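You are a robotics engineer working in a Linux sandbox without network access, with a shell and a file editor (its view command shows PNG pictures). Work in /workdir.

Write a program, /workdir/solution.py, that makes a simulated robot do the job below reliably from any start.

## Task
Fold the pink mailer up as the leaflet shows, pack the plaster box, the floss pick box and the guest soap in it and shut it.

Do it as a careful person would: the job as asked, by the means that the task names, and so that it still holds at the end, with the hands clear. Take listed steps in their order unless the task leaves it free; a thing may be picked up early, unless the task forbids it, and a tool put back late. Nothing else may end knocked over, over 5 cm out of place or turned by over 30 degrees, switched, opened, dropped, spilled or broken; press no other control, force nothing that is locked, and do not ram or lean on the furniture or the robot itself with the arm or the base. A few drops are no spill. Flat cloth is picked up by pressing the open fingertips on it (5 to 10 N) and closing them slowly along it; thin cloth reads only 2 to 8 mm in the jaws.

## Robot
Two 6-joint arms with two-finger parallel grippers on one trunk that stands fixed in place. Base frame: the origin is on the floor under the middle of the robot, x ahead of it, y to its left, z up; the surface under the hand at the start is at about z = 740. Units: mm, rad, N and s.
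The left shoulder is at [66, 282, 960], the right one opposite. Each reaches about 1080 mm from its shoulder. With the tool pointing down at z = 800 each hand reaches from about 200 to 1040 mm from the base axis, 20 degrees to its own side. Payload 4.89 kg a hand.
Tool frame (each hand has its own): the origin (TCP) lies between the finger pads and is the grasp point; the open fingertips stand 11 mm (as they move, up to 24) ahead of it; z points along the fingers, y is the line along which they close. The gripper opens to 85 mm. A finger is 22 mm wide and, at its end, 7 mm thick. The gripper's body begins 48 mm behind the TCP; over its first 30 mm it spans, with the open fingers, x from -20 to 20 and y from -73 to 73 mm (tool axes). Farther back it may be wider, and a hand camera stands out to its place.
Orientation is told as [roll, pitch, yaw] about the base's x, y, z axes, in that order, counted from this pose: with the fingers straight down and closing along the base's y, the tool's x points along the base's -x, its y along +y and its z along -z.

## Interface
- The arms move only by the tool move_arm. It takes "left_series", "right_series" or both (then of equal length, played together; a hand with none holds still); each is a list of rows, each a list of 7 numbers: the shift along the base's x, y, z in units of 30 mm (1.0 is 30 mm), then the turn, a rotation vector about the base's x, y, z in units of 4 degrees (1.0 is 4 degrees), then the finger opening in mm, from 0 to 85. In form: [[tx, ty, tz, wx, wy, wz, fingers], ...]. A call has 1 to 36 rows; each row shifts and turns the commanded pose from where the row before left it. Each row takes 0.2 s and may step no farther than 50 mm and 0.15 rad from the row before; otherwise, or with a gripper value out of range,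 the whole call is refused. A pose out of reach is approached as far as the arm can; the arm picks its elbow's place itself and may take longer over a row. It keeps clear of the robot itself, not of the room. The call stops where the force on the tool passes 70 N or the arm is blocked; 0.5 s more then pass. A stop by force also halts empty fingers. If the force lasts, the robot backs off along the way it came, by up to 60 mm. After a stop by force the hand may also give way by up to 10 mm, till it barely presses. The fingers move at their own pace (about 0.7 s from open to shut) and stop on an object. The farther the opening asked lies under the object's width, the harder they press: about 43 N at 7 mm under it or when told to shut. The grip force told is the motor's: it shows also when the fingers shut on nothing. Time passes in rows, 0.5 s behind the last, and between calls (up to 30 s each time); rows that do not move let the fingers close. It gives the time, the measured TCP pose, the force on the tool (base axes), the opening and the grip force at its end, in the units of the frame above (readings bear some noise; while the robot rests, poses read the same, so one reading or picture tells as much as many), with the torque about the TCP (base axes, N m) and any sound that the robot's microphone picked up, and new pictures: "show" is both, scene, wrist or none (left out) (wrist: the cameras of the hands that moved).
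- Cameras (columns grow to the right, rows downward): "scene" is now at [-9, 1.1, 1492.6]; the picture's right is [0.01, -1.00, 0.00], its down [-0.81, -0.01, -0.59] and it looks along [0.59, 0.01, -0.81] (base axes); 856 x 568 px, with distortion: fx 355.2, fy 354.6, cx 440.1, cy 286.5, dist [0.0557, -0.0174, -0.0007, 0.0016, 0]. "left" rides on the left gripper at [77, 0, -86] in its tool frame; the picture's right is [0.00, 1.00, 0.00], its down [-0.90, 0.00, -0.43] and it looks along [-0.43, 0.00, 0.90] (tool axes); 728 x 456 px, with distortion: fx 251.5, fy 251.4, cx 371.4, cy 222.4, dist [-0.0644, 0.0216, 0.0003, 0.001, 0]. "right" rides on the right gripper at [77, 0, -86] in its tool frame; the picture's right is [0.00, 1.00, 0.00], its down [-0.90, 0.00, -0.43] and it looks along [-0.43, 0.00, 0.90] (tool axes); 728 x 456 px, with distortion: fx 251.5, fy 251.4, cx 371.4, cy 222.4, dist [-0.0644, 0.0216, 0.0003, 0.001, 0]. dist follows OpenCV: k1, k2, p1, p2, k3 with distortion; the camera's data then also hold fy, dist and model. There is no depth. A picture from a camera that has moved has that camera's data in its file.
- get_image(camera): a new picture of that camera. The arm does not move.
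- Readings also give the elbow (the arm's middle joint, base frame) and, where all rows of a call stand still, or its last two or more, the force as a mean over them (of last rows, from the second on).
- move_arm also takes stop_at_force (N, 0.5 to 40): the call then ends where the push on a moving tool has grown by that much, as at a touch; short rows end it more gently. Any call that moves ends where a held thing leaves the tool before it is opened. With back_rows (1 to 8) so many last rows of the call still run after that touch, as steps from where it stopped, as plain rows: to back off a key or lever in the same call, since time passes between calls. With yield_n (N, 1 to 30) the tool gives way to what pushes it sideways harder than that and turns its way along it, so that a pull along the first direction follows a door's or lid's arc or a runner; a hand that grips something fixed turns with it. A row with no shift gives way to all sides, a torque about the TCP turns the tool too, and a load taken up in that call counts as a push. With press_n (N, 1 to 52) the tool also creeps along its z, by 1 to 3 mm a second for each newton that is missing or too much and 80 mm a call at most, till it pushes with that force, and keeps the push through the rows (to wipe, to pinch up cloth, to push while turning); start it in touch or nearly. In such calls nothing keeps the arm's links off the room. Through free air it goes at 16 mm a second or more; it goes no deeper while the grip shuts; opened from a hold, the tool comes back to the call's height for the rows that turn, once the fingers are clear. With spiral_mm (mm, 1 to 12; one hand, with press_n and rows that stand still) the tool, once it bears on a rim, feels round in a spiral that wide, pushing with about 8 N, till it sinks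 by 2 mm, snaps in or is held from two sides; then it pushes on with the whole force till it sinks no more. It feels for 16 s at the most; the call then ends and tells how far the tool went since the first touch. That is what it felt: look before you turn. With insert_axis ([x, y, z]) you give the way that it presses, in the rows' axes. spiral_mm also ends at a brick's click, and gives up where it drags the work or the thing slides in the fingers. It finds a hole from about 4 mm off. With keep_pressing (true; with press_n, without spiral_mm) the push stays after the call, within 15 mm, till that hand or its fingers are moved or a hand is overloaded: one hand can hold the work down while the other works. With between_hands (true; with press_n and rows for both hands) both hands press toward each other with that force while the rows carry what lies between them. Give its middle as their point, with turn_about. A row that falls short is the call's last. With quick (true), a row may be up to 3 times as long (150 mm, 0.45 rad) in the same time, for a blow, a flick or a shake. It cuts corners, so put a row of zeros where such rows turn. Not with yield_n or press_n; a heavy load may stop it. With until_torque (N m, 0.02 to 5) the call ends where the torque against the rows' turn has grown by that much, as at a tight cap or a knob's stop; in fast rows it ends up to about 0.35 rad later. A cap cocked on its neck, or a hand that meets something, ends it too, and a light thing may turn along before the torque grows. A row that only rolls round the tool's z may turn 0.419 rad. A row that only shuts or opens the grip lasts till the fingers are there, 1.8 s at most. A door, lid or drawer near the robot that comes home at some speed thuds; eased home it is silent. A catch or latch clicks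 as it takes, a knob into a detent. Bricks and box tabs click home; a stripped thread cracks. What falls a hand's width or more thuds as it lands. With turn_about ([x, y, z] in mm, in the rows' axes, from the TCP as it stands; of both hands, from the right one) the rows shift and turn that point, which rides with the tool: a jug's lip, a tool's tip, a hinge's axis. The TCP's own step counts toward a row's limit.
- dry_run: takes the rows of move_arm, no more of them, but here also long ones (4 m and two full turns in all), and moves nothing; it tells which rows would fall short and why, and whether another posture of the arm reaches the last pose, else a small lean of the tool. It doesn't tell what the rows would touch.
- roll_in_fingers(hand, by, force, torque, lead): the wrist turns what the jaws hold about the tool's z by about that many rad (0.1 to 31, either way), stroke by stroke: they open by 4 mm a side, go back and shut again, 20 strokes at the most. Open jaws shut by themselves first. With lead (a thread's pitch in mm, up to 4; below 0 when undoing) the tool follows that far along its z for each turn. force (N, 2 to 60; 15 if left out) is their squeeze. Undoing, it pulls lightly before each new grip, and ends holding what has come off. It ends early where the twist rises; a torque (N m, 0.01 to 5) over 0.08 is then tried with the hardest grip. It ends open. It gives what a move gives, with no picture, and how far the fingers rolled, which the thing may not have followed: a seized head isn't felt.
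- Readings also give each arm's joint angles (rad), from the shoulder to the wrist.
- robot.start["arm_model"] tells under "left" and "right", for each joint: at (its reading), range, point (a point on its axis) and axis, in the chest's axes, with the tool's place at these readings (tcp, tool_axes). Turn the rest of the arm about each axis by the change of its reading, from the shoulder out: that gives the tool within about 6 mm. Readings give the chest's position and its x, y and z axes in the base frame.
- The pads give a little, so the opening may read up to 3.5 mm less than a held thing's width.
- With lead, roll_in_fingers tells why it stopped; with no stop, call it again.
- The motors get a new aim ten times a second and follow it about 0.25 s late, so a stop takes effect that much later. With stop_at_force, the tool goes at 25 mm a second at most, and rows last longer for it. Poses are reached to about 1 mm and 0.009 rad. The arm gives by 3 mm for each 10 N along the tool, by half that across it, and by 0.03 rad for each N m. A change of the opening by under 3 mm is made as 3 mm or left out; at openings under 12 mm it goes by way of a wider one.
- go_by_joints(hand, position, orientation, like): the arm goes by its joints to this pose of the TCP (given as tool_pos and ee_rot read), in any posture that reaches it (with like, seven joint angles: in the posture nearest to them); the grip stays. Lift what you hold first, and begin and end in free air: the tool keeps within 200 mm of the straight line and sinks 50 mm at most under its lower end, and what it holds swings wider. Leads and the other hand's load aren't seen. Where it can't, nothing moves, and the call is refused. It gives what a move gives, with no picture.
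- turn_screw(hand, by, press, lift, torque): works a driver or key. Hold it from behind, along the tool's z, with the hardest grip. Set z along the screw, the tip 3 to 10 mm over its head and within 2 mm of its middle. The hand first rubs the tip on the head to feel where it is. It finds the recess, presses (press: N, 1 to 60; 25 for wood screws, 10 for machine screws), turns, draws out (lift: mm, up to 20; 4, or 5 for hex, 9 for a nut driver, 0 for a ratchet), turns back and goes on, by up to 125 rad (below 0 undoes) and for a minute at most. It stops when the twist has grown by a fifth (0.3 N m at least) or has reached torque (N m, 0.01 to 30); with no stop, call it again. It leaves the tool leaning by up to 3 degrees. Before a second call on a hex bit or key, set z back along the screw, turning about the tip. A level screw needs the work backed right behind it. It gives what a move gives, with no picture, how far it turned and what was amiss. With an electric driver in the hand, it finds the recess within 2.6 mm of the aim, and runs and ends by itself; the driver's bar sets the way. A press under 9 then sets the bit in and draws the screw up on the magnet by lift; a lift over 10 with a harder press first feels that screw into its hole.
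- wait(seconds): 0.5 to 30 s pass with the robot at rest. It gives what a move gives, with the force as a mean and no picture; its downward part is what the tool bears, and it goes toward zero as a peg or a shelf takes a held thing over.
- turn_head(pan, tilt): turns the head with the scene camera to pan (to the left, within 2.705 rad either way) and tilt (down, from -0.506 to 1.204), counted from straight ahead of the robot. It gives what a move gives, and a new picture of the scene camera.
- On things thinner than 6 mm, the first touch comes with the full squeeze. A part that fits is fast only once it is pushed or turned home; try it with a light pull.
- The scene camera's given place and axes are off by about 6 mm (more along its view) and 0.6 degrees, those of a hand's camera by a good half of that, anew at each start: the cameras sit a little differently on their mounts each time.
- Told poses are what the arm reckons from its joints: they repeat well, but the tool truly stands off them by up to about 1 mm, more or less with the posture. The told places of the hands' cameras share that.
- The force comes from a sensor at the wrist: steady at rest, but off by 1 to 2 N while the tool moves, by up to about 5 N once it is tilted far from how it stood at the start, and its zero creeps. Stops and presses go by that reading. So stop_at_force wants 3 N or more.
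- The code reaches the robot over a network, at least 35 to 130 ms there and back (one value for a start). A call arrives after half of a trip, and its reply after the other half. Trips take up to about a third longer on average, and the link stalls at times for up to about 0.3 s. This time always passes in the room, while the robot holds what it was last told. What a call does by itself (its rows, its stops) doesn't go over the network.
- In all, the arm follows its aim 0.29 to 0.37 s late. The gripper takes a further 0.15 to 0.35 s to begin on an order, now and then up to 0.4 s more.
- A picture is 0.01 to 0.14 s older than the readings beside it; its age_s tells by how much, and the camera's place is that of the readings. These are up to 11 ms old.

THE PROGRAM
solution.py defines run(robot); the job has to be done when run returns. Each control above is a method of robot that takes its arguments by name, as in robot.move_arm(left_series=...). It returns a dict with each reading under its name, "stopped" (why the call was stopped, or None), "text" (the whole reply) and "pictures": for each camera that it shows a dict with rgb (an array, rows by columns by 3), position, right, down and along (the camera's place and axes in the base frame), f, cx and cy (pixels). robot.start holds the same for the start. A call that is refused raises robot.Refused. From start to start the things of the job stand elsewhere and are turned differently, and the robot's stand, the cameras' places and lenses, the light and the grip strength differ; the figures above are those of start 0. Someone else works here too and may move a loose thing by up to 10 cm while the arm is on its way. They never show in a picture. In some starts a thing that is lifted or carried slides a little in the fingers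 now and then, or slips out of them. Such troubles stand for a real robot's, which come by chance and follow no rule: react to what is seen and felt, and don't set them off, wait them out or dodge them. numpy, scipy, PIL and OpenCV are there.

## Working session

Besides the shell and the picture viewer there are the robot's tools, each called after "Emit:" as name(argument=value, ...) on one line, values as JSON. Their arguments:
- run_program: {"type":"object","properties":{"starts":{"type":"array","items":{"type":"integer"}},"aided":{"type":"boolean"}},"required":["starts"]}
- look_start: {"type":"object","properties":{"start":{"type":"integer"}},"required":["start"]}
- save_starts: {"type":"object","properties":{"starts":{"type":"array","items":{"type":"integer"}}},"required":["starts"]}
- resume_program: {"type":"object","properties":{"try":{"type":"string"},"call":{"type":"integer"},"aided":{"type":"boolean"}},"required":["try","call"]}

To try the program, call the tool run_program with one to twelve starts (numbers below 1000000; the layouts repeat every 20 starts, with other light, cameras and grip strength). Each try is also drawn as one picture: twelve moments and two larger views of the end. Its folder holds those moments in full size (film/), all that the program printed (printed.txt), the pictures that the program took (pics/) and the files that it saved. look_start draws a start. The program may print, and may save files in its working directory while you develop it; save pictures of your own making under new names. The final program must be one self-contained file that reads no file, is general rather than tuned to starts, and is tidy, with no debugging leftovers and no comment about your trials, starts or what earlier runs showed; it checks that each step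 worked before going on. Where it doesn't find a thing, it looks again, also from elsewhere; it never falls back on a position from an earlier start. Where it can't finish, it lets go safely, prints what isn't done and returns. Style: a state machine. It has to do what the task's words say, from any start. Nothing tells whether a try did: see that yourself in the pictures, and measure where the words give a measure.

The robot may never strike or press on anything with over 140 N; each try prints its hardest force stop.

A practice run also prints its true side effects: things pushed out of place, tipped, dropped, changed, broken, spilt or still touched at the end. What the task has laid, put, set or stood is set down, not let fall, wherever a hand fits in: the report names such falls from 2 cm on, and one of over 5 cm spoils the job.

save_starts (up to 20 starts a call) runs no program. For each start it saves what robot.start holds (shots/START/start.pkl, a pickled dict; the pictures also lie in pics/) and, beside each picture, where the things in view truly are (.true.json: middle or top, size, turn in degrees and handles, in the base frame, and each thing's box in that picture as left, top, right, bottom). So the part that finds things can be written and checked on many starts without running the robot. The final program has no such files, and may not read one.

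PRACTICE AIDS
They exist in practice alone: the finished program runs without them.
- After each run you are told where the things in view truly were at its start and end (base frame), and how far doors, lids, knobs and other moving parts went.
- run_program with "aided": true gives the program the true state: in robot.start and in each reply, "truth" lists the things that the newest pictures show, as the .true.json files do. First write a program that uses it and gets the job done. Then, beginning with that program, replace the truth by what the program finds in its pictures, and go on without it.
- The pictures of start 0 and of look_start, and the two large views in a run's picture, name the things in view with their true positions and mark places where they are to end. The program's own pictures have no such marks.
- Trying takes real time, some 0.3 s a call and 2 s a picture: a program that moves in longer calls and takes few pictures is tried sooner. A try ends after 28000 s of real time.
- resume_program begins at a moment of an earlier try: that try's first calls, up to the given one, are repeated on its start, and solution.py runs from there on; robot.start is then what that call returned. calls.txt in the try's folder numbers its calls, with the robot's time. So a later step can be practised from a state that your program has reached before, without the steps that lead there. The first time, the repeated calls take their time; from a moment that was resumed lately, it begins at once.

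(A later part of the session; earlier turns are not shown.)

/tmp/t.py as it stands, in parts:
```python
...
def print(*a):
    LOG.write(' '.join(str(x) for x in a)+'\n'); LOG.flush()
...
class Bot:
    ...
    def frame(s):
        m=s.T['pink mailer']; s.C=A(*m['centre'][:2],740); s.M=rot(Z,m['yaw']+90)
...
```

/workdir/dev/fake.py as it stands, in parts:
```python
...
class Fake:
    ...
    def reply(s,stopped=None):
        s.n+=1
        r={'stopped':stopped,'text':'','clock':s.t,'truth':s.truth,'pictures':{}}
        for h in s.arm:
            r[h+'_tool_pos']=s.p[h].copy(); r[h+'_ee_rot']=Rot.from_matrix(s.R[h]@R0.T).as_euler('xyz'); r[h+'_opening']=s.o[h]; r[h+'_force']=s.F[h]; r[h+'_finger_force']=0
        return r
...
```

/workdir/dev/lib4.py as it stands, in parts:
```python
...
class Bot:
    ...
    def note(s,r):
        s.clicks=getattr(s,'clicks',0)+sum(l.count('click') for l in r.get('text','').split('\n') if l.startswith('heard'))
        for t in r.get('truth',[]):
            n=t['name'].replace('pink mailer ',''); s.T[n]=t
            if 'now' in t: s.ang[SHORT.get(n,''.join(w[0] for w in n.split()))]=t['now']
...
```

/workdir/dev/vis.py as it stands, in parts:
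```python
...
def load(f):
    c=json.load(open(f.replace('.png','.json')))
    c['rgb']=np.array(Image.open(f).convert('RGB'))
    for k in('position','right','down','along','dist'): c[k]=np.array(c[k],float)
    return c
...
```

View /tmp/l.png

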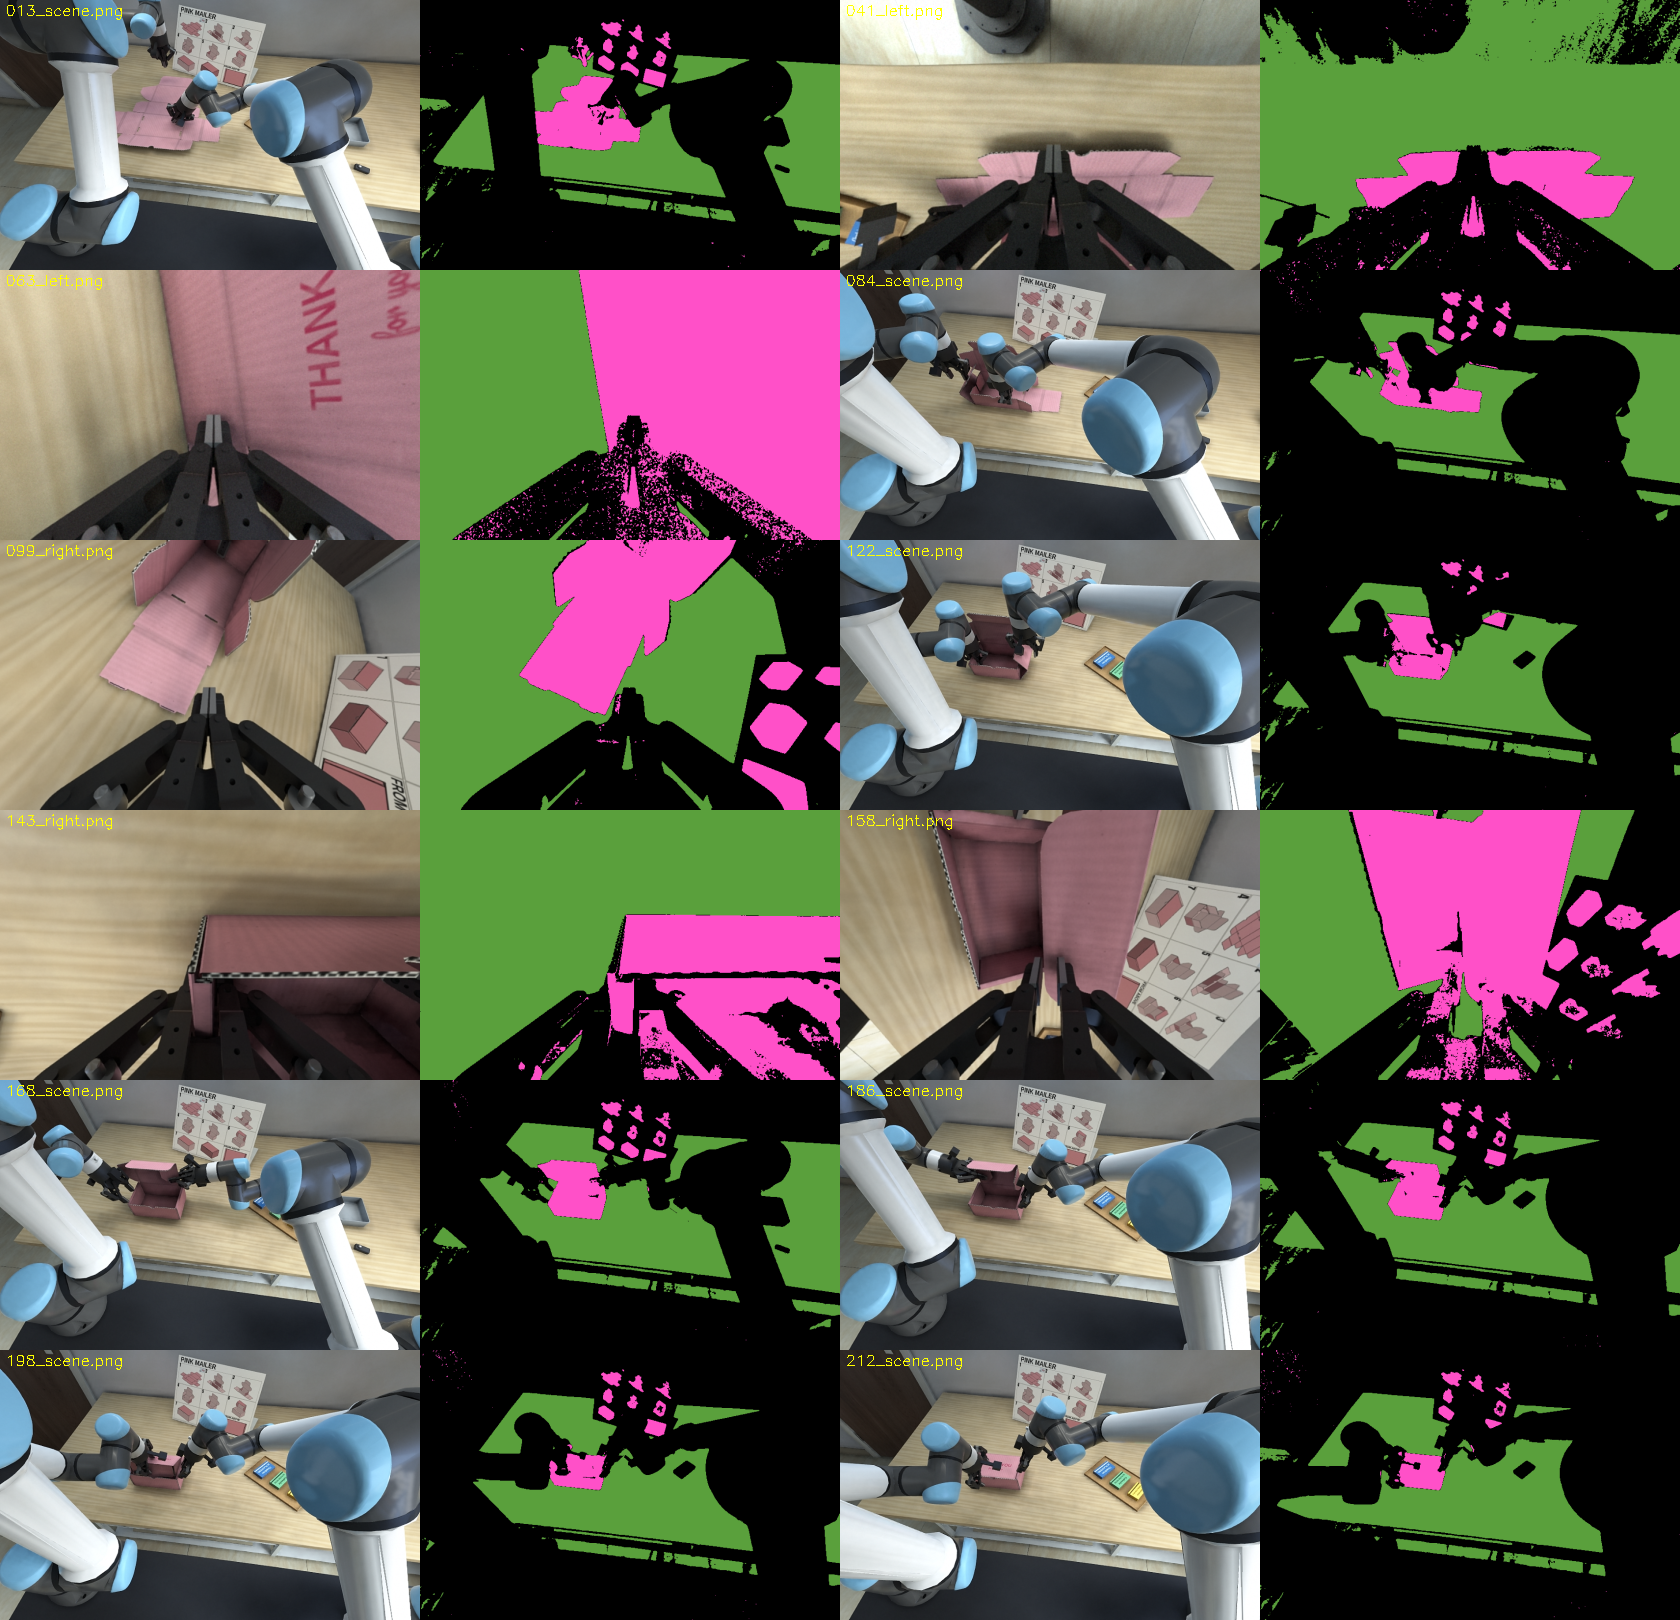

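```bash
cd /workdir && cat > src/a_head.py <<'E'
"""Fold a roll-end mailer, pack three goods in it and shut it.

The program is a state machine (see STATES at the end). Most places are given in the mailer's
frame: the origin lies on the table under the middle of its floor, u points to the lid, v to the
left and w up. Lengths are in mm and angles in degrees.
"""
import cv2
import numpy as np
from scipy.spatial.transform import Rotation

X, Y, Z = np.eye(3)
LEFT, RIGHT = 'left', 'right'
HANDS = (LEFT, RIGHT)
SIDE = {LEFT: 1, RIGHT: -1}
DOWN = np.diag([-1.0, 1.0, -1.0])
TABLE_GUESS = 740.0


class Trouble(Exception):
    """A step cannot be finished."""


# ---------------------------------------------------------------- geometry

def vec(*values):
    return np.array(values, float)


def sin(angle):
    return np.sin(np.radians(angle))


def cos(angle):
    return np.cos(np.radians(angle))


def turn(axis, angle):
    """The rotation matrix of a turn about an axis."""
    x, y, z = np.asarray(axis, float) / np.linalg.norm(axis)
    cross = np.array([[0, -z, y], [z, 0, -x], [-y, x, 0]])
    return np.eye(3) + sin(angle) * cross + (1 - cos(angle)) * cross @ cross


def wrapped(angle, period=360):
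    return (angle + period / 2) % period - period / 2


def attitude(yaw=0, lean_u=0, lean_v=0):
    """Tool axes: fingers down, turned by yaw, then the wrist leant over towards +u and +v."""
    axes = turn(Z, yaw) @ DOWN
    lean = np.hypot(lean_u, lean_v)
    return axes if lean < 1e-6 else turn([-lean_v, lean_u, 0], lean) @ axes


def tip_ahead(opening):
    """How far the fingertips stand ahead of the TCP."""
    return np.sqrt(57.5 ** 2 - (opening / 2 - 5.5) ** 2) - 33

E
cat > src/b_model.py <<'E'

# ---------------------------------------------------------------- the mailer

CARD = 3.0


def mirrored(half):
    return half + [(u, -v) for u, v in half[::-1]]


def mailer_panels():
    """name: (parent, point on the crease, axis of the crease, outline in the flat blank)."""
    panels = {
        'floor': (None, None, None, mirrored([(-61.5, 98.5), (61.5, 98.5)])),
        'front': ('floor', (-61.5, 0), (0, 1),
                  mirrored([(-128, 0), (-131, 8), (-139, 11), (-139, 95), (-61.5, 95)])),
        'back': ('floor', (61.5, 0), (0, -1), mirrored([(61.5, 95), (138.5, 95)])),
        'lid': ('back', (138.5, 0), (0, -1), mirrored([(138.5, 87), (258, 87)])),
        'flap': ('lid', (258, 0), (0, -1),
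                 mirrored([(258, 83), (309, 83), (319, 80.5), (326.5, 73), (329, 63)]))}
    ear = [(63.5, 95), (63.5, 147.5), (67.5, 151.5), (120, 151.5), (134, 127), (136.5, 95)]
    wing = [(140, 87), (145, 110), (158, 127), (175, 144), (190, 156), (227, 156), (251, 87)]
    for hand, side in SIDE.items():
        for name, parent, crease, outline in (
                ('back ear', 'back', 95, ear),
                ('front ear', 'front', 95, [(-u, v) for u, v in ear]),
                ('wing', 'lid', 87, wing),
                ('wall', 'floor', 98.5, [(-61.5, 98.5), (-61.5, 175.5), (61.5, 175.5), (61.5, 98.5)]),
                ('ridge', hand + ' wall', 175.5, [(-58, 175.5), (-58, 181.5), (58, 181.5), (58, 175.5)]),
                ('lining', hand + ' ridge', 181.5, [(-58, 181.5), (-54, 258), (54, 258), (58, 181.5)])):
            panels[hand + ' ' + name] = (parent, (0, side * crease), (side, 0),
                                         [(u, side * v) for u, v in outline])
    return panels


def rim_points(outline, pitch=4.0):
    """Points all round an outline, with the way along it and the way out of it at each."""
    corners = np.array(outline, float)
    points, ways = [], []
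    for a, b in zip(corners, np.roll(corners, -1, 0)):
        length = np.linalg.norm(b - a)
        if length > 0.1:
            count = max(1, round(length / pitch))
            points += [a + (b - a) * (i + 0.5) / count for i in range(count)]
            ways += [(b - a) / length] * count
    points, ways = np.pad(points, ((0, 0), (0, 1))), np.pad(ways, ((0, 0), (0, 1)))
    sense = np.sign(np.cross(points, ways)[:, 2].sum())
    return points + Z * CARD / 2, ways, sense * np.cross(ways, Z)


PANELS = mailer_panels()
RIMS = {name: rim_points(panel[3]) for name, panel in PANELS.items()}


def panel_frames(state):
    """For each panel the turn and shift that take it from the flat blank to the base frame.

    A state holds the place of the floor (x, y, z, yaw) and the angles of the creases.
    """
    frames = {'floor': (turn(Z, state['yaw']), vec(state['x'], state['y'], state['z']))}
    for name, (parent, point, axis, _) in PANELS.items():
        if parent:
            axes, shift = frames[parent]
            fold, point = turn([*axis, 0], state[name]), vec(*point, CARD / 2)
            frames[name] = (axes @ fold, shift + axes @ (point - fold @ point))
    return frames


def flat_state(x, y, z, yaw):
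    return {'x': x, 'y': y, 'z': z, 'yaw': yaw, **{name: 0.0 for name in PANELS if name != 'floor'}}

E
cat > src/c_sight.py <<'E'

# ---------------------------------------------------------------- seeing

MOUNT_DOUBT = {'scene': (5, 5, 8, 0.6, 0.6, 0.6), LEFT: (3, 3, 4, 0.4, 0.4, 0.4), RIGHT: (3, 3, 4, 0.4, 0.4, 0.4)}


def sample(image, pixels):
    """The image's values at these pixels, 0 outside of it."""
    flat = np.asarray(pixels, np.float32).reshape(-1, 2)
    padded = np.pad(flat, ((0, -len(flat) % 1000 if len(flat) else 1000), (0, 0))).reshape(-1, 1000, 2)
    values = cv2.remap(image, padded, None, cv2.INTER_LINEAR).reshape(-1, *image.shape[2:])
    return values[:len(flat)].reshape(*np.shape(pixels)[:-1], *image.shape[2:])


def ramp(values, low, high):
    return np.clip((values - low) / (high - low), 0, 1).astype(np.float32)


class Picture:
    """A picture, its camera, and for each pixel how much it looks like pink card or the table."""

    def __init__(self, camera, data, mount):
        self.camera, self.data, self.mount = camera, data, mount
        self.told_axes = np.array([data['right'], data['down'], data['along']], float).T
        colour = cv2.GaussianBlur(np.asarray(data['rgb'], np.float32), (0, 0), 0.7) + 4
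        red, green, blue = cv2.split(np.log(colour))
        self.rosy, self.yellowish, self.light = red + blue - 2 * green, green - blue, green
        self.pink = self.table = self.wood = None

    def place(self):
        """The camera's position and axes, corrected for how it sits on its mount."""
        mount = self.mount[self.camera]
        tilt = Rotation.from_rotvec(np.radians(mount[3:])).as_matrix()
        return self.data['position'] + self.told_axes @ mount[:3], self.told_axes @ tilt

    def project(self, points):
        position, axes = self.place()
        local = (points - position) @ axes
        plane = local[..., :2] / np.maximum(local[..., 2:], 1.0)
        plane = plane / np.maximum(np.linalg.norm(plane, axis=-1, keepdims=True) / 2.2, 1)
        x, y = plane[..., 0], plane[..., 1]
        k1, k2, p1, p2, k3 = self.data['dist']
        r2 = x * x + y * y
        scale = 1 + r2 * (k1 + r2 * (k2 + r2 * k3))
        column = (x * scale + 2 * p1 * x * y + p2 * (r2 + 2 * x * x)) * self.data['f'] + self.data['cx']
        row = (y * scale + 2 * p2 * x * y + p1 * (r2 + 2 * y * y)) * self.data['fy'] + self.data['cy']
        return np.stack([column, row], -1)

    def learn_table(self, centre):
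        """Take the table's colour from around this point, and sort the pixels by it."""
        around = centre + np.array([(i, j, 0) for i in range(-160, 300, 8) for j in range(-320, 321, 8)])
        rosy, yellowish, light = (sample(layer, self.project(around))
                                  for layer in (self.rosy, self.yellowish, self.light))
        wood = (light > np.log(70)) & (rosy < 0.08) & (yellowish > 0.05)
        self.wood = ([np.median(layer[wood]) for layer in (rosy, yellowish, light)] if wood.sum() > 30
                     else [-0.1, 0.18, np.log(160)])
        rosy, yellowish, light = self.rosy - self.wood[0], self.yellowish - self.wood[1], self.light - self.wood[2]
        self.pink = ramp(rosy, 0.1, 0.34) * ramp(light, -2.0, -1.6)
        self.table = ramp(rosy, 0.2, 0.1) * ramp(yellowish, -0.13, -0.07) * ramp(light, -1.4, -1.0)
        return self

    def faces(self, frames):
        """The rim of each panel's face that is turned to the camera, in the flat blank's frame."""
        position = self.place()[0]
        return {name: RIMS[name][0] + Z * CARD / 2 * np.sign((position - shift) @ axes[:, 2] - CARD / 2)
                for name, (axes, shift) in frames.items()}

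    def shadow(self, frames):
        """The pixels that the mailer would cover."""
        mask = np.zeros(self.light.shape, np.uint8)
        for name, rim in self.faces(frames).items():
            axes, shift = frames[name]
            cv2.fillPoly(mask, [np.int32(8 * self.project(rim @ axes.T + shift))], 1, shift=3)
        return mask

    def outline(self, frames):
        """Where the mailer would end against its background.

        For each such point: its panel, its place in the flat blank, its pixel, the way out in the
        picture and the pixels to the mm there.
        """
        covered = cv2.morphologyEx(self.shadow(frames), cv2.MORPH_CLOSE, np.ones((3, 3), np.uint8))
        height, width = covered.shape
        position, camera_axes = self.place()
        parts = []
        for number, (name, rim) in enumerate(self.faces(frames).items()):
            axes, shift = frames[name]
            points = rim @ axes.T + shift
            pixels = self.project(points)
            way = self.project(points + RIMS[name][1] @ axes.T) - pixels
            stretch = np.linalg.norm(way, axis=1) + 1e-9
            out = way[:, ::-1] * (1, -1) / stretch[:, None]
            out *= np.sign(((self.project(points + RIMS[name][2] @ axes.T) - pixels) * out).sum(1))[:, None]
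            scale = self.data['f'] / np.maximum((points - position) @ camera_axes[:, 2], 1)
            keep = (pixels > 4).all(1) & (pixels < (width - 5, height - 5)).all(1) & (stretch > 0.25 * scale)
            keep &= (scale < 6) & (sample(covered, pixels + out * (2 + 2 * scale[:, None])) == 0)
            keep &= sample(covered, pixels - 2 * out) == 1
            parts.append((np.full(keep.sum(), number), rim[keep], pixels[keep], out[keep], scale[keep]))
        return [np.concatenate(column) for column in zip(*parts)]

    def find_edges(self, frames, reach):
        """Pair the outline's points with the steps from pink to table within reach (mm) of them."""
        panel, points, pixels, out, scale = self.outline(frames)
        unit = np.maximum(scale, 0.7)[:, None]
        steps = np.arange(-reach - 7, reach + 7.1, 0.5)
        line = pixels[:, None] + (steps * unit)[..., None] * out[:, None]
        pink, table = sample(self.pink, line), sample(self.table, line)
        index = np.arange(14, len(steps) - 14)
        inside = sum(pink[:, index - k] for k in range(1, 7)) / 6
        outside = sum(pink[:, index + k] for k in range(1, 7)) / 6
        beyond = sum(table[:, index + k] for k in range(7, 14)) / 7
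        score = (inside - outside) * (beyond > 0.6)
        best = index[(score - 0.15 * np.abs(steps[index]) / reach).argmax(1)]
        rows = np.arange(len(pixels))
        found = score[rows, best - 14] > 0.55
        window = pink[rows[:, None], best[:, None] + np.arange(-4, 5)]
        level = np.maximum(pink[rows[:, None], best[:, None] - np.arange(3, 7)].max(1), 0.5)
        offset = (steps[best] + 0.5 * (np.minimum(window / level[:, None], 1).sum(1) - 4.5)) * unit[:, 0]
        target = pixels + offset[:, None] * out
        return panel[found], points[found], target[found], out[found], scale[found]

    def misfit(self, frames):
        """The pixels that tell against this shape less those that tell for it."""
        covered = self.shadow(frames) > 0
        return self.table[covered].sum() - self.pink[covered].sum()


def placed(frames, panel, points):
    """Points of the flat blank where their panels now put them."""
    axes, shifts = (np.array(column) for column in zip(*frames.values()))
    return np.einsum('nij,nj->ni', axes[panel], points) + shifts[panel]


def fit_mailer(pictures, state, doubt, reaches=(7, 4, 2.5), calibrate=False):
    """Fit the entries of the state that are in doubt (name: standard deviation) to the pictures.

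    With calibrate, the cameras' mounts are fitted too. It gives the new state, what doubt is left,
    and the number of edge points that agree with it.
    """
    names = list(doubt)
    cameras = sorted({picture.camera for picture in pictures}) if calibrate else []
    mount = pictures[0].mount
    prior = np.array([state[name] for name in names] + [0.0] * 6 * len(cameras))
    spread = np.array(list(doubt.values()) + [v for camera in cameras for v in MOUNT_DOUBT[camera]])
    values = np.array([state[name] for name in names] + [v for camera in cameras for v in mount[camera]])

    def frames_of(values):
        for i, camera in enumerate(cameras):
            mount[camera] = values[len(names) + 6 * i:][:6].copy()
        return panel_frames({**state, **dict(zip(names, values))})

    def errors(values, edges):
        frames = frames_of(values)
        return np.concatenate([
            ((picture.project(placed(frames, panel, points)) - target) * out).sum(1) / np.hypot(0.35, 0.6 * scale)
            for picture, (panel, points, target, out, scale) in zip(pictures, edges)])

    for reach in reaches:
        edges = [picture.find_edges(frames_of(values), reach) for picture in pictures]
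        error = errors(values, edges)
        slopes = np.array([errors(values + 0.05 * step, edges) - error for step in np.eye(len(values))]).T / 0.05
        change = np.zeros(len(values))
        for tolerance in np.linspace(reach, 1.2, 8):
            weight = 0.15 / (1 + ((error + slopes @ change) / tolerance) ** 2) ** 2
            normal = slopes.T @ (slopes * weight[:, None]) + np.diag(spread ** -2.0)
            change = np.linalg.solve(normal, (prior - values) / spread ** 2 - slopes.T @ (weight * error))
        values = values + change
    agreeing = int((np.abs(errors(values, edges)) < 2).sum())
    left = np.sqrt(np.diag(np.linalg.inv(normal)))
    return {**state, **dict(zip(names, values))}, dict(zip(names, left)), agreeing


def search_mailer(pictures, state, reach, pitch, yaws):
    """The place within reach where the mailer's outline best parts pink from table, and its score."""
    offsets = np.arange(-reach, reach + 0.1, pitch)
    shifts = np.array([(i, j, 0) for i in offsets for j in offsets])
    best = (-np.inf, state)
    for yaw in yaws:
        trial = {**state, 'yaw': state['yaw'] + yaw}
        frames, score = panel_frames(trial), np.zeros(len(shifts))
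        for picture in pictures:
            panel, points, _, out, scale = (column[::3] for column in picture.outline(frames))
            pixels = picture.project(placed(frames, panel, points) + shifts[:, None])
            margin = out * (1 + 0.8 * pitch * scale[:, None])
            inner, outer = pixels - margin, pixels + margin
            score += (sample(picture.pink, inner) * sample(picture.table, outer)).sum(1)
        shift = shifts[score.argmax()]
        if score.max() > best[0]:
            best = (score.max(), {**trial, 'x': state['x'] + shift[0], 'y': state['y'] + shift[1]})
    return best[1], best[0]


class TopView:
    """A grid on the table, seen from above: rows go along x and columns along y."""
    PITCH, ORIGIN, SHAPE = 4.0, vec(0, -800), (330, 440)

    def __init__(self, picture, height):
        cells = np.moveaxis(np.indices(self.SHAPE), 0, -1) * self.PITCH + self.ORIGIN
        self.picture, self.height = picture, height
        self.pixels = picture.project(np.dstack([cells, np.full(self.SHAPE, height)]))

    def layer(self, image):
        return sample(image, self.pixels)

    def cells(self, points):
        return (np.asarray(points)[..., :2] - self.ORIGIN) / self.PITCH

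    def footprint(self, state):
        mask = np.zeros(self.SHAPE, np.uint8)
        for name, (axes, shift) in panel_frames(state).items():
            cv2.fillPoly(mask, [np.int32(8 * self.cells(RIMS[name][0] @ axes.T + shift)[:, ::-1])], 1, shift=3)
        return mask

    def find_blank(self):
        """The flat blank's state, and how well its shape matches (1 at the best)."""
        pink, half, best = np.pad(self.layer(self.picture.pink), 50), 90, (-1.0, None)
        middle = self.ORIGIN + half * self.PITCH
        for yaw in range(-180, 180, 4):
            mask = self.footprint(flat_state(*middle, 0, yaw))[:2 * half + 1, :2 * half + 1]
            _, match, _, (column, row) = cv2.minMaxLoc(cv2.matchTemplate(pink, np.float32(mask), cv2.TM_CCOEFF))
            if match > best[0]:
                x, y = middle + (vec(row, column) - 50) * self.PITCH
                best = (match, flat_state(x, y, self.height, float(yaw)), mask.size * mask.var())
        return best[1], best[0] / best[2] if best[1] else 0.0

    def bare_table(self, state):
        """The cells of open table that hang together with those under the flat blank."""
        picture = self.picture
        light = cv2.GaussianBlur(self.layer(picture.light), (0, 0), 0.8)
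        step = cv2.morphologyEx(light, cv2.MORPH_GRADIENT, np.ones((3, 3), np.uint8))
        bare = (self.layer(picture.table) > 0.5) & (step < 0.2)
        bare &= self.layer(picture.yellowish) < picture.wood[1] + 0.2
        blank = self.footprint(state)
        bare = np.uint8(bare) | cv2.dilate(blank, np.ones((7, 7), np.uint8))
        bare = cv2.morphologyEx(bare, cv2.MORPH_OPEN, np.ones((5, 5), np.uint8))
        labels = cv2.connectedComponents(bare, connectivity=4)[1]
        return labels == np.bincount(labels[blank > 0]).argmax()

E
cat > /tmp/t1.py <<'E'
import sys,json,pickle,time
from PIL import Image
exec(open('/workdir/src/a_head.py').read()+open('/workdir/src/b_model.py').read()+open('/workdir/src/c_sight.py').read())
np.set_printoptions(precision=1,suppress=True,linewidth=200)
tiles=[]
for s in range(20):
    r=pickle.load(open(f'/workdir/shots/{s}/start.pkl','rb'))
    m=[t for t in json.load(open(f'/workdir/shots/{s}/pics/000_scene.true.json'))['things'] if t['name']=='pink mailer'][0]
    mount={k:np.zeros(6) for k in MOUNT_DOUBT}; t0=time.time()
    P={k:Picture(k,v,mount).learn_table(vec(550,100,740)) for k,v in r['pictures'].items()}
    tv=TopView(P['scene'],740); st,match=tv.find_blank(); t1=time.time()
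    err=lambda st:vec(st['x']-m['centre'][0],st['y']-m['centre'][1],wrapped(st['yaw']-m['yaw']-90))
    s1,d,n=fit_mailer([P['scene']],st,dict(x=10,y=10,yaw=4),reaches=(10,5,3)); bare=tv.bare_table(s1)
    s2,d,n2=fit_mailer(list(P.values()),s1,dict(x=15,y=15,yaw=3),reaches=(20,14,8,4,2.5),calibrate=True)
    print(s,'%.2f'%match,err(st),err(s1),n,err(s2),n2,np.array(list(d.values())),mount['left'],'%.1f %.1f'%(t1-t0,time.time()-t1))
    im=tv.layer(np.asarray(P['scene'].data['rgb'])).copy(); im[~bare]=im[~bare]//2+np.uint8([0,0,110]); im=im[30:290,30:420][::-1,::-1].copy(); cv2.putText(im,str(s),(5,20),0,0.7,(255,255,0),2); tiles.append(im)
Image.fromarray(np.vstack([np.hstack(tiles[i*4:i*4+4]) for i in range(5)])).save('/tmp/l.png')
E
python3 /tmp/t1.py
```

```text
0 0.93 [-10.   9.   0.] [-11.4   8.3   1.1] 396 [-0.9 -5.2  0.4] 1072 [2.4 2.2 0.2] [-1.6 -4.2  3.1 -0.6 -0.  -0. ] 0.4 0.2
1 0.95 [10.  0.  1.] [ 8.2  2.  -0.3] 447 [ 4.3 -1.9  0.3] 1004 [2.3 2.1 0.2] [-1.3 -0.8  2.  -0.3 -0.3 -0.3] 0.4 0.2
2 0.96 [ 3. -1.  1.] [ 0.  -1.  -0.5] 446 [ 2.2 -3.2 -0.3] 1007 [2.3 2.1 0.2] [-0.9 -3.7  5.  -0.3  0.2  0.1] 0.4 0.2
3 0.94 [-3. -5. -1.] [-7.  -5.3  0.1] 423 [-0.2 -1.7  0.3] 891 [2.5 2.1 0.2] [-2.5 -3.3  2.4 -0.1 -0.3 -0.1] 0.4 0.2
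4 0.97 [ 8. 10.  1.] [2.6 6.3 0.5] 181 [-0.9 -4.4  0.3] 930 [2.4 2.2 0.2] [ 0.4 -2.6  4.9 -0.2  0.1 -0. ] 0.4 0.2
5 0.90 [-3. -5.  1.] [-3.6 -3.6 -0. ] 315 [-0.3 -0.4  0.3] 787 [2.6 2.4 0.2] [-0.2  0.4  0.3 -0.2  0.2 -0. ] 0.4 0.2
6 0.95 [8. 2. 2.] [6.6 3.8 0.5] 344 [ 0.4 -2.3  0.5] 1011 [2.5 2.1 0.2] [ 1.4 -0.8 -3.2 -0.3 -0.3  0. ] 0.4 0.2
7 0.98 [-3.  6.  0.] [-5.4  5.9 -0.9] 297 [ 1.1 -0.1 -0.4] 1056 [2.3 2.1 0.2] [-3.4 -2.8  2.5 -0.2  0.3  0.4] 0.4 0.2
8 0.96 [ 7. -7.  1.] [ 6.3 -6.   0.6] 416 [ 2.  -4.6  0.5] 1011 [2.4 2.1 0.2] [-0.4 -1.7  3.7 -0.1 -0.1 -0.3] 0.4 0.2
9 0.93 [-10.  -5.   0.] [-12.9  -4.6  -0.3] 265 [ 2.1 -1.9 -0.3] 926 [2.4 2.1 0.2] [ 0.4  0.7 -3.7 -0.2  0.1  0.1] 0.4 0.2
10 0.93 [  5. -12.   1.] [  3.8 -10.1  -0.5] 324 [ 2.6 -4.   0. ] 893 [2.5 2.2 0.2] [ 0.8 -0.   2.4 -0.4 -0.3 -0.1] 0.3 0.2
11 0.92 [ 8.  9. -1.] [1.7 1.6 0.4] 206 [ 0.2  0.6 -0.1] 880 [2.5 2.2 0.2] [ 1.7 -3.   1.1 -0.2 -0.3 -0.3] 0.4 0.2
12 0.94 [ 8.  4. -1.] [8.1 2.7 0.1] 276 [ 3.7 -0.1 -0.1] 891 [2.5 2.2 0.2] [ 1.6  0.5  0.4 -0.2  0.5  0.2] 0.4 0.2
13 0.94 [-12.   4.  -1.] [-13.1   1.4  -0.3] 428 [-1.3 -0.4 -0.4] 790 [2.5 2.2 0.2] [-0.1 -1.1 -0.9 -0.1 -0.3 -0.3] 0.4 0.2
14 0.96 [18. 13. -1.] [17.3 14.9 -0.3] 136 [3.5 1.5 0.4] 960 [2.4 2.2 0.2] [-1.7 -0.   0.9 -0.3  0.2 -0.1] 0.4 0.2
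15 0.95 [-5. 15.  1.] [-6.1 14.   0. ] 422 [ 4.   0.8 -0.2] 956 [2.4 2.1 0.2] [-3.6 -1.5  1.9 -0.4  0.1 -0. ] 0.4 0.2
16 0.92 [0. 3. 2.] [0.9 4.3 0.3] 373 [-0.  -0.3  0.5] 903 [2.4 2.2 0.2] [-1.  -0.2  0.5 -0.1 -0.1 -0.1] 0.4 0.2
17 0.96 [ 5.  4. -1.] [ 5.6  3.4 -0.1] 280 [ 2.9 -4.6  0.1] 947 [2.4 2.2 0.2] [-0.9 -1.6  0.9 -0.2 -0.1 -0.2] 0.4 0.2
18 0.86 [-11.   6.   0.] [-13.6   3.    0.2] 298 [0.9 1.4 0. ] 748 [2.4 2.2 0.2] [-1.7 -2.1 -4.9 -0.1 -0.1 -0.2] 0.4 0.2
19 0.96 [5. 0. 0.] [ 4.2 -1.  -0.1] 427 [ 0.5 -2.4  0.2] 875 [2.5 2.3 0.2] [ 1.4 -1.2  2.9 -0.1  0.2  0.2] 0.4 0.2
```

View /tmp/l.png

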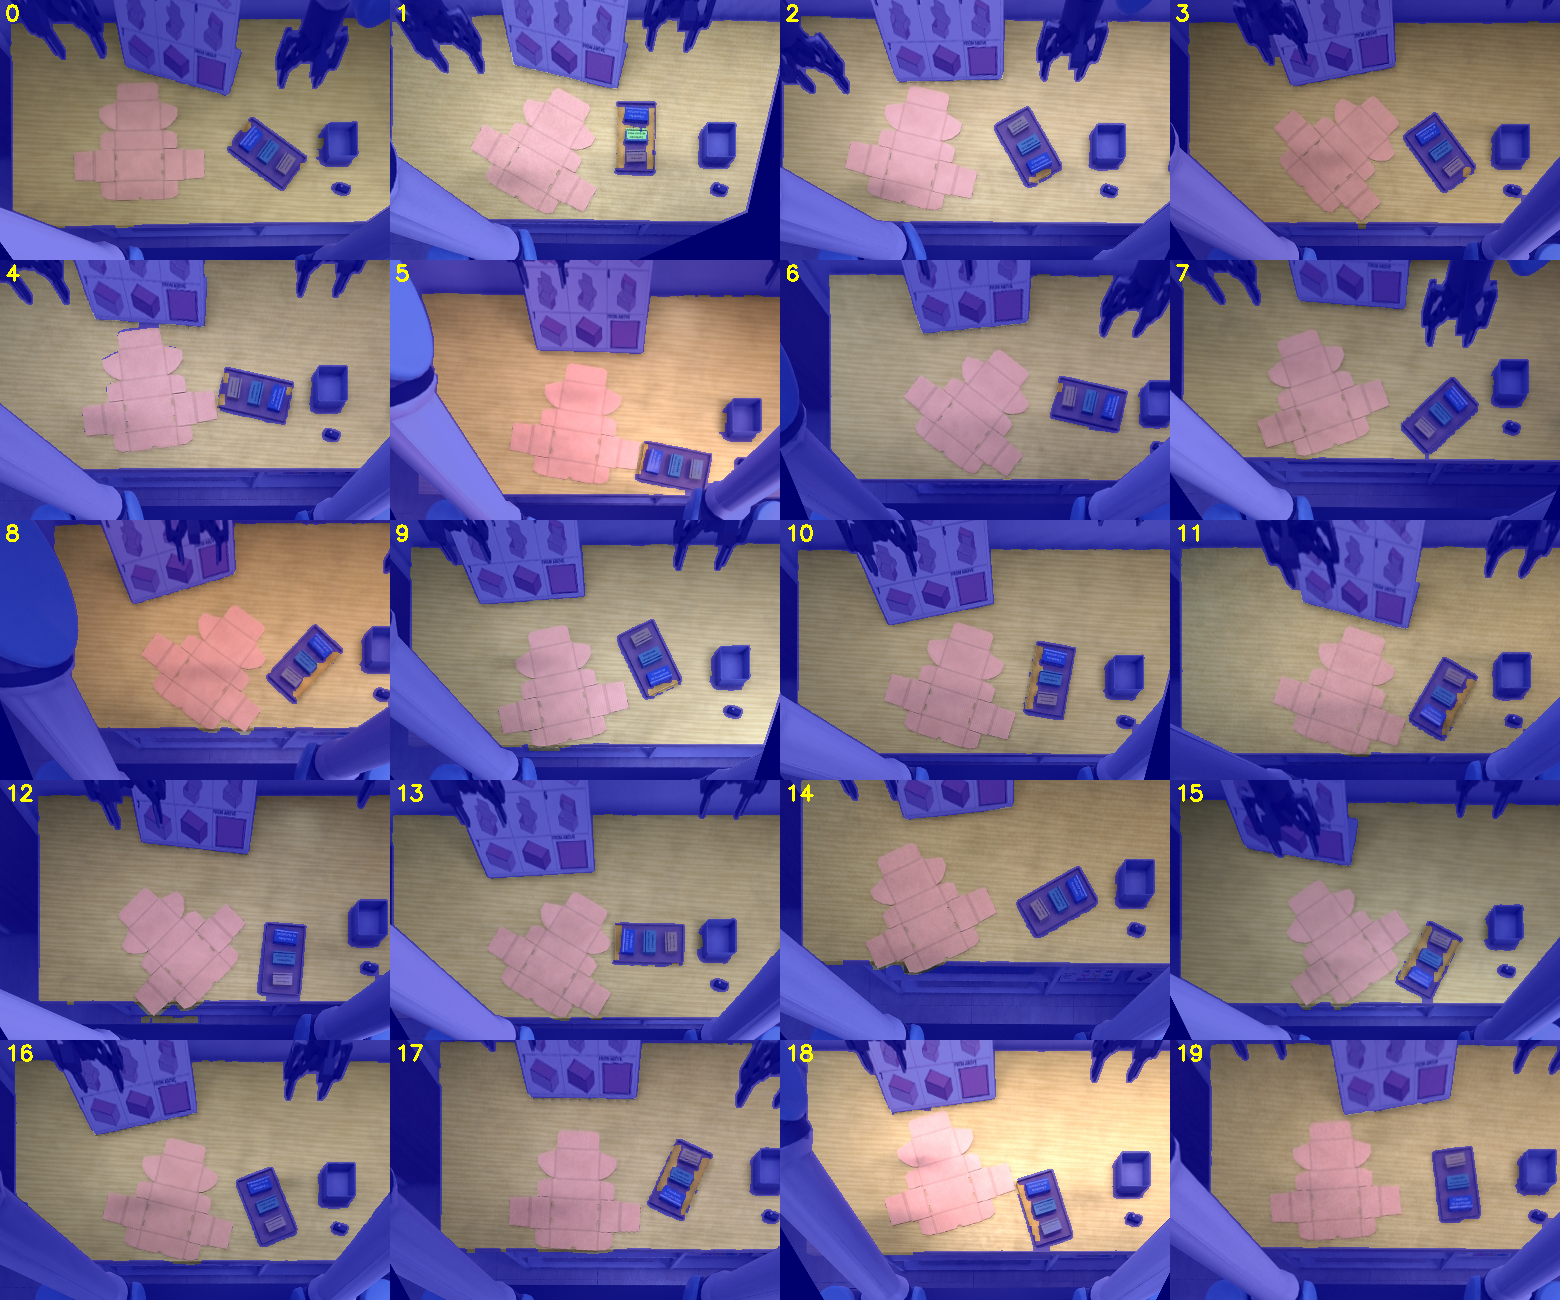

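```bash
cd /workdir && cat > /tmp/t2.py <<'E'
import sys,json,pickle,time,collections
from PIL import Image
exec(open('/workdir/src/a_head.py').read()+open('/workdir/src/b_model.py').read()+open('/workdir/src/c_sight.py').read())
np.set_printoptions(precision=1,suppress=True,linewidth=200)
acc=collections.defaultdict(list); names=list(PANELS); ms=[]
for s in range(20):
    r=pickle.load(open(f'/workdir/shots/{s}/start.pkl','rb'))
    m=[t for t in json.load(open(f'/workdir/shots/{s}/pics/000_scene.true.json'))['things'] if t['name']=='pink mailer'][0]
    mount={k:np.zeros(6) for k in MOUNT_DOUBT}
    P={k:Picture(k,v,mount).learn_table(vec(550,100,740)) for k,v in r['pictures'].items()}
    st=flat_state(*m['centre'][:2],740,m['yaw']+90)
    s2,d,n2=fit_mailer(list(P.values()),st,dict(x=.4,y=.4,yaw=.3),reaches=(20,14,8,4,2.5),calibrate=True)
    ms.append(np.r_[mount['left'],mount['right'],mount['scene']])
    fr=panel_frames(s2); p=P['left']
    panel,pts,tg,out,sc=p.find_edges(fr,5)
    e=-((p.project(placed(fr,panel,pts))-tg)*out).sum(1)
    for k,q,ee,o in zip(panel,pts,e,out):
        nm=names[k]; i=np.argmin(np.linalg.norm(RIMS[nm][0][:,:2]-q[:2],axis=1)); ax,sh=fr[nm]
        g=(p.project((q+RIMS[nm][2][i])@ax.T+sh)-p.project(q@ax.T+sh))@o
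        acc[(nm,i)].append(ee/g)
print(np.mean(ms,0).round(2).tolist(),np.std(ms,0).round(2).tolist())
for nm in names:
    if nm.startswith('right'): continue
    out=[]
    for i,q in enumerate(RIMS[nm][0]):
        v=acc.get((nm,i),[])
        if nm.startswith('left'):
            n2=nm.replace('left','right'); v=v+acc.get((n2,i),[])
        if len(v)>3 and q[1]>=-5: out.append('(%.0f,%.0f)%+.1f'%(q[0],q[1],np.median(v)))
    print(nm,' '.join(out))
E
python3 /tmp/t2.py
```

```text
[0.43, -2.29, 0.4, -0.19, 0.04, 0.01, 1.51, 0.39, -1.86, 0.09, 0.02, 0.15, -1.39, 0.73, 5.19, 0.09, 0.14, -0.12] [2.27, 1.58, 2.48, 0.12, 0.26, 0.2, 2.16, 1.57, 2.93, 0.22, 0.18, 0.18, 2.75, 2.69, 7.13, 0.3, 0.26, 0.28]
floor 
front (-129,2)-0.3 (-130,6)-0.0 (-139,57)-0.5 (-139,61)-0.6 (-139,65)-0.6 (-139,69)-0.6 (-139,73)-0.6 (-139,77)-0.5 (-139,81)-0.5 (-139,85)-0.5 (-139,89)-0.7 (-139,93)-0.8 (-137,95)+1.0 (-129,-2)-0.3
back 
lid (252,87)+2.3 (256,87)+0.3 (258,85)+0.5
flap (260,83)+0.8 (264,83)-0.1 (268,83)-0.2 (272,83)-0.2 (276,83)-0.2 (280,83)-0.1 (284,83)+0.0 (287,83)-0.0 (291,83)-0.0 (295,83)+0.1 (299,83)+0.0 (303,83)-0.1 (307,83)-0.4 (311,83)-0.6 (314,82)-0.6 (317,81)-1.2 (320,79)-1.3 (323,77)-0.9 (325,74)-1.3 (327,71)-1.1 (328,68)-0.4 (329,65)-0.4 (329,61)-0.3 (329,57)+0.0 (329,53)+0.0 (329,49)-0.0 (329,45)-0.1 (329,41)-0.1 (329,37)-0.1 (329,33)-0.1 (329,30)-0.1 (329,26)-0.1 (329,22)-0.1 (329,18)-0.1 (329,14)-0.0 (329,10)-0.0 (329,6)-0.1 (329,2)-0.1 (329,-2)-0.2
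left back ear (66,150)+0.7 (70,152)+0.5 (74,152)+0.8 (78,152)+0.8 (82,152)+0.8 (86,152)+0.8 (90,152)+0.8 (94,152)+0.8 (98,152)+0.9 (102,152)+0.8 (106,152)+0.9 (110,152)+0.9 (114,152)+0.9 (118,152)+0.6 (121,150)+0.1 (123,146)+0.1 (125,143)+0.1 (127,139)+0.0 (129,136)-0.0 (131,132)-0.1 (133,129)-0.3 (134,125)-0.5 (134,121)-0.4 (135,117)-0.4 (135,113)-0.3 (135,109)-0.4 (136,105)-0.4 (136,101)-0.4 (136,97)-0.2
left front ear (-70,152)-0.0 (-74,152)+0.3 (-78,152)+0.2 (-82,152)+0.3 (-86,152)+0.3 (-90,152)+0.3 (-94,152)+0.2 (-98,152)+0.3 (-102,152)+0.2 (-106,152)+0.2 (-110,152)+0.1 (-114,152)+0.2 (-118,152)+0.0 (-121,150)+0.5 (-123,146)+0.6 (-125,143)+0.6 (-127,139)+0.5 (-129,136)+0.4 (-131,132)+0.4 (-133,129)+0.3 (-134,125)+0.3 (-134,121)+0.6 (-135,117)+0.6 (-135,113)+0.5 (-135,109)+0.3 (-136,105)+0.2 (-136,101)+0.2 (-136,97)+0.2
left wing (143,100)+0.8 (144,104)+0.3 (145,108)-0.3 (146,112)-0.4 (149,115)+0.0 (152,118)+0.4 (154,122)+0.5 (157,125)+0.3 (159,128)+0.3 (162,131)+0.6 (165,134)+0.5 (168,137)+0.3 (171,140)+0.1 (174,143)-0.1 (176,145)-0.3 (180,148)-0.5 (182,150)-0.6 (186,152)-0.7 (188,155)-1.2 (192,156)-1.2 (196,156)-0.9 (200,156)-0.8 (204,156)-0.7 (208,156)-0.8 (213,156)-0.7 (217,156)-0.6 (221,156)-0.7 (225,156)-1.2 (228,154)-1.0 (229,150)-0.2 (230,146)-0.2 (232,143)-0.1 (233,139)-0.0 (234,135)-0.0 (236,131)+0.0 (237,127)+0.1 (238,123)+0.2 (240,120)+0.2 (241,116)+0.2 (242,112)+0.2 (244,108)+0.3 (245,104)+0.2 (246,100)+0.3 (248,97)+0.3 (249,93)+0.3 (250,89)+1.4
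left wall (-62,153)+2.3 (-62,157)+2.2 (-62,161)+2.1 (-62,165)+2.1 (-62,169)+2.1 (-62,173)+1.2 (-60,176)+0.1 (60,176)+0.9 (62,173)+0.3 (62,169)+0.7 (62,165)+0.7 (62,161)+0.8 (62,157)+0.8 (62,153)+1.2
left ridge (-58,177)+1.8 (-58,180)+1.2 (58,180)-0.0 (58,177)+0.9
left lining (-58,184)+1.2 (-58,188)+1.2 (-57,192)+1.5 (-57,196)+1.3 (-57,200)+1.5 (-57,204)+1.5 (-57,208)+1.6 (-56,212)+1.6 (-56,216)+1.7 (-56,220)+1.8 (-56,224)+1.9 (-56,228)+1.8 (-55,232)+2.0 (-55,236)+2.1 (-55,240)+2.0 (-55,244)+2.1 (-55,248)+2.0 (-54,252)+1.8 (-52,258)-2.0 (-48,258)-1.9 (-44,258)-0.6 (-40,258)+0.7 (-36,258)+0.8 (-32,258)+0.8 (-28,258)+0.7 (-24,258)+0.5 (-20,258)-1.1 (-16,258)-1.8 (-12,258)-1.7 (-8,258)-1.7 (-4,258)-1.6 (0,258)-1.7 (4,258)-1.7 (8,258)-1.7 (12,258)-1.6 (16,258)-1.4 (20,258)-0.3 (24,258)+1.0 (28,258)+1.2 (32,258)+1.3 (36,258)+1.2 (40,258)+0.8 (44,258)-0.7 (48,258)-1.3 (52,258)-1.7 (54,256)-0.1 (54,252)+0.7 (55,248)+0.8 (55,244)+0.7 (55,240)+0.7 (55,236)+0.6 (55,232)+0.6 (56,228)+0.5 (56,224)+0.5 (56,220)+0.4 (56,216)+0.4 (56,212)+0.4 (57,208)+0.4 (57,204)+0.3 (57,200)+0.2 (57,196)+0.2 (57,192)+0.1 (58,188)+0.0 (58,184)-0.1
```

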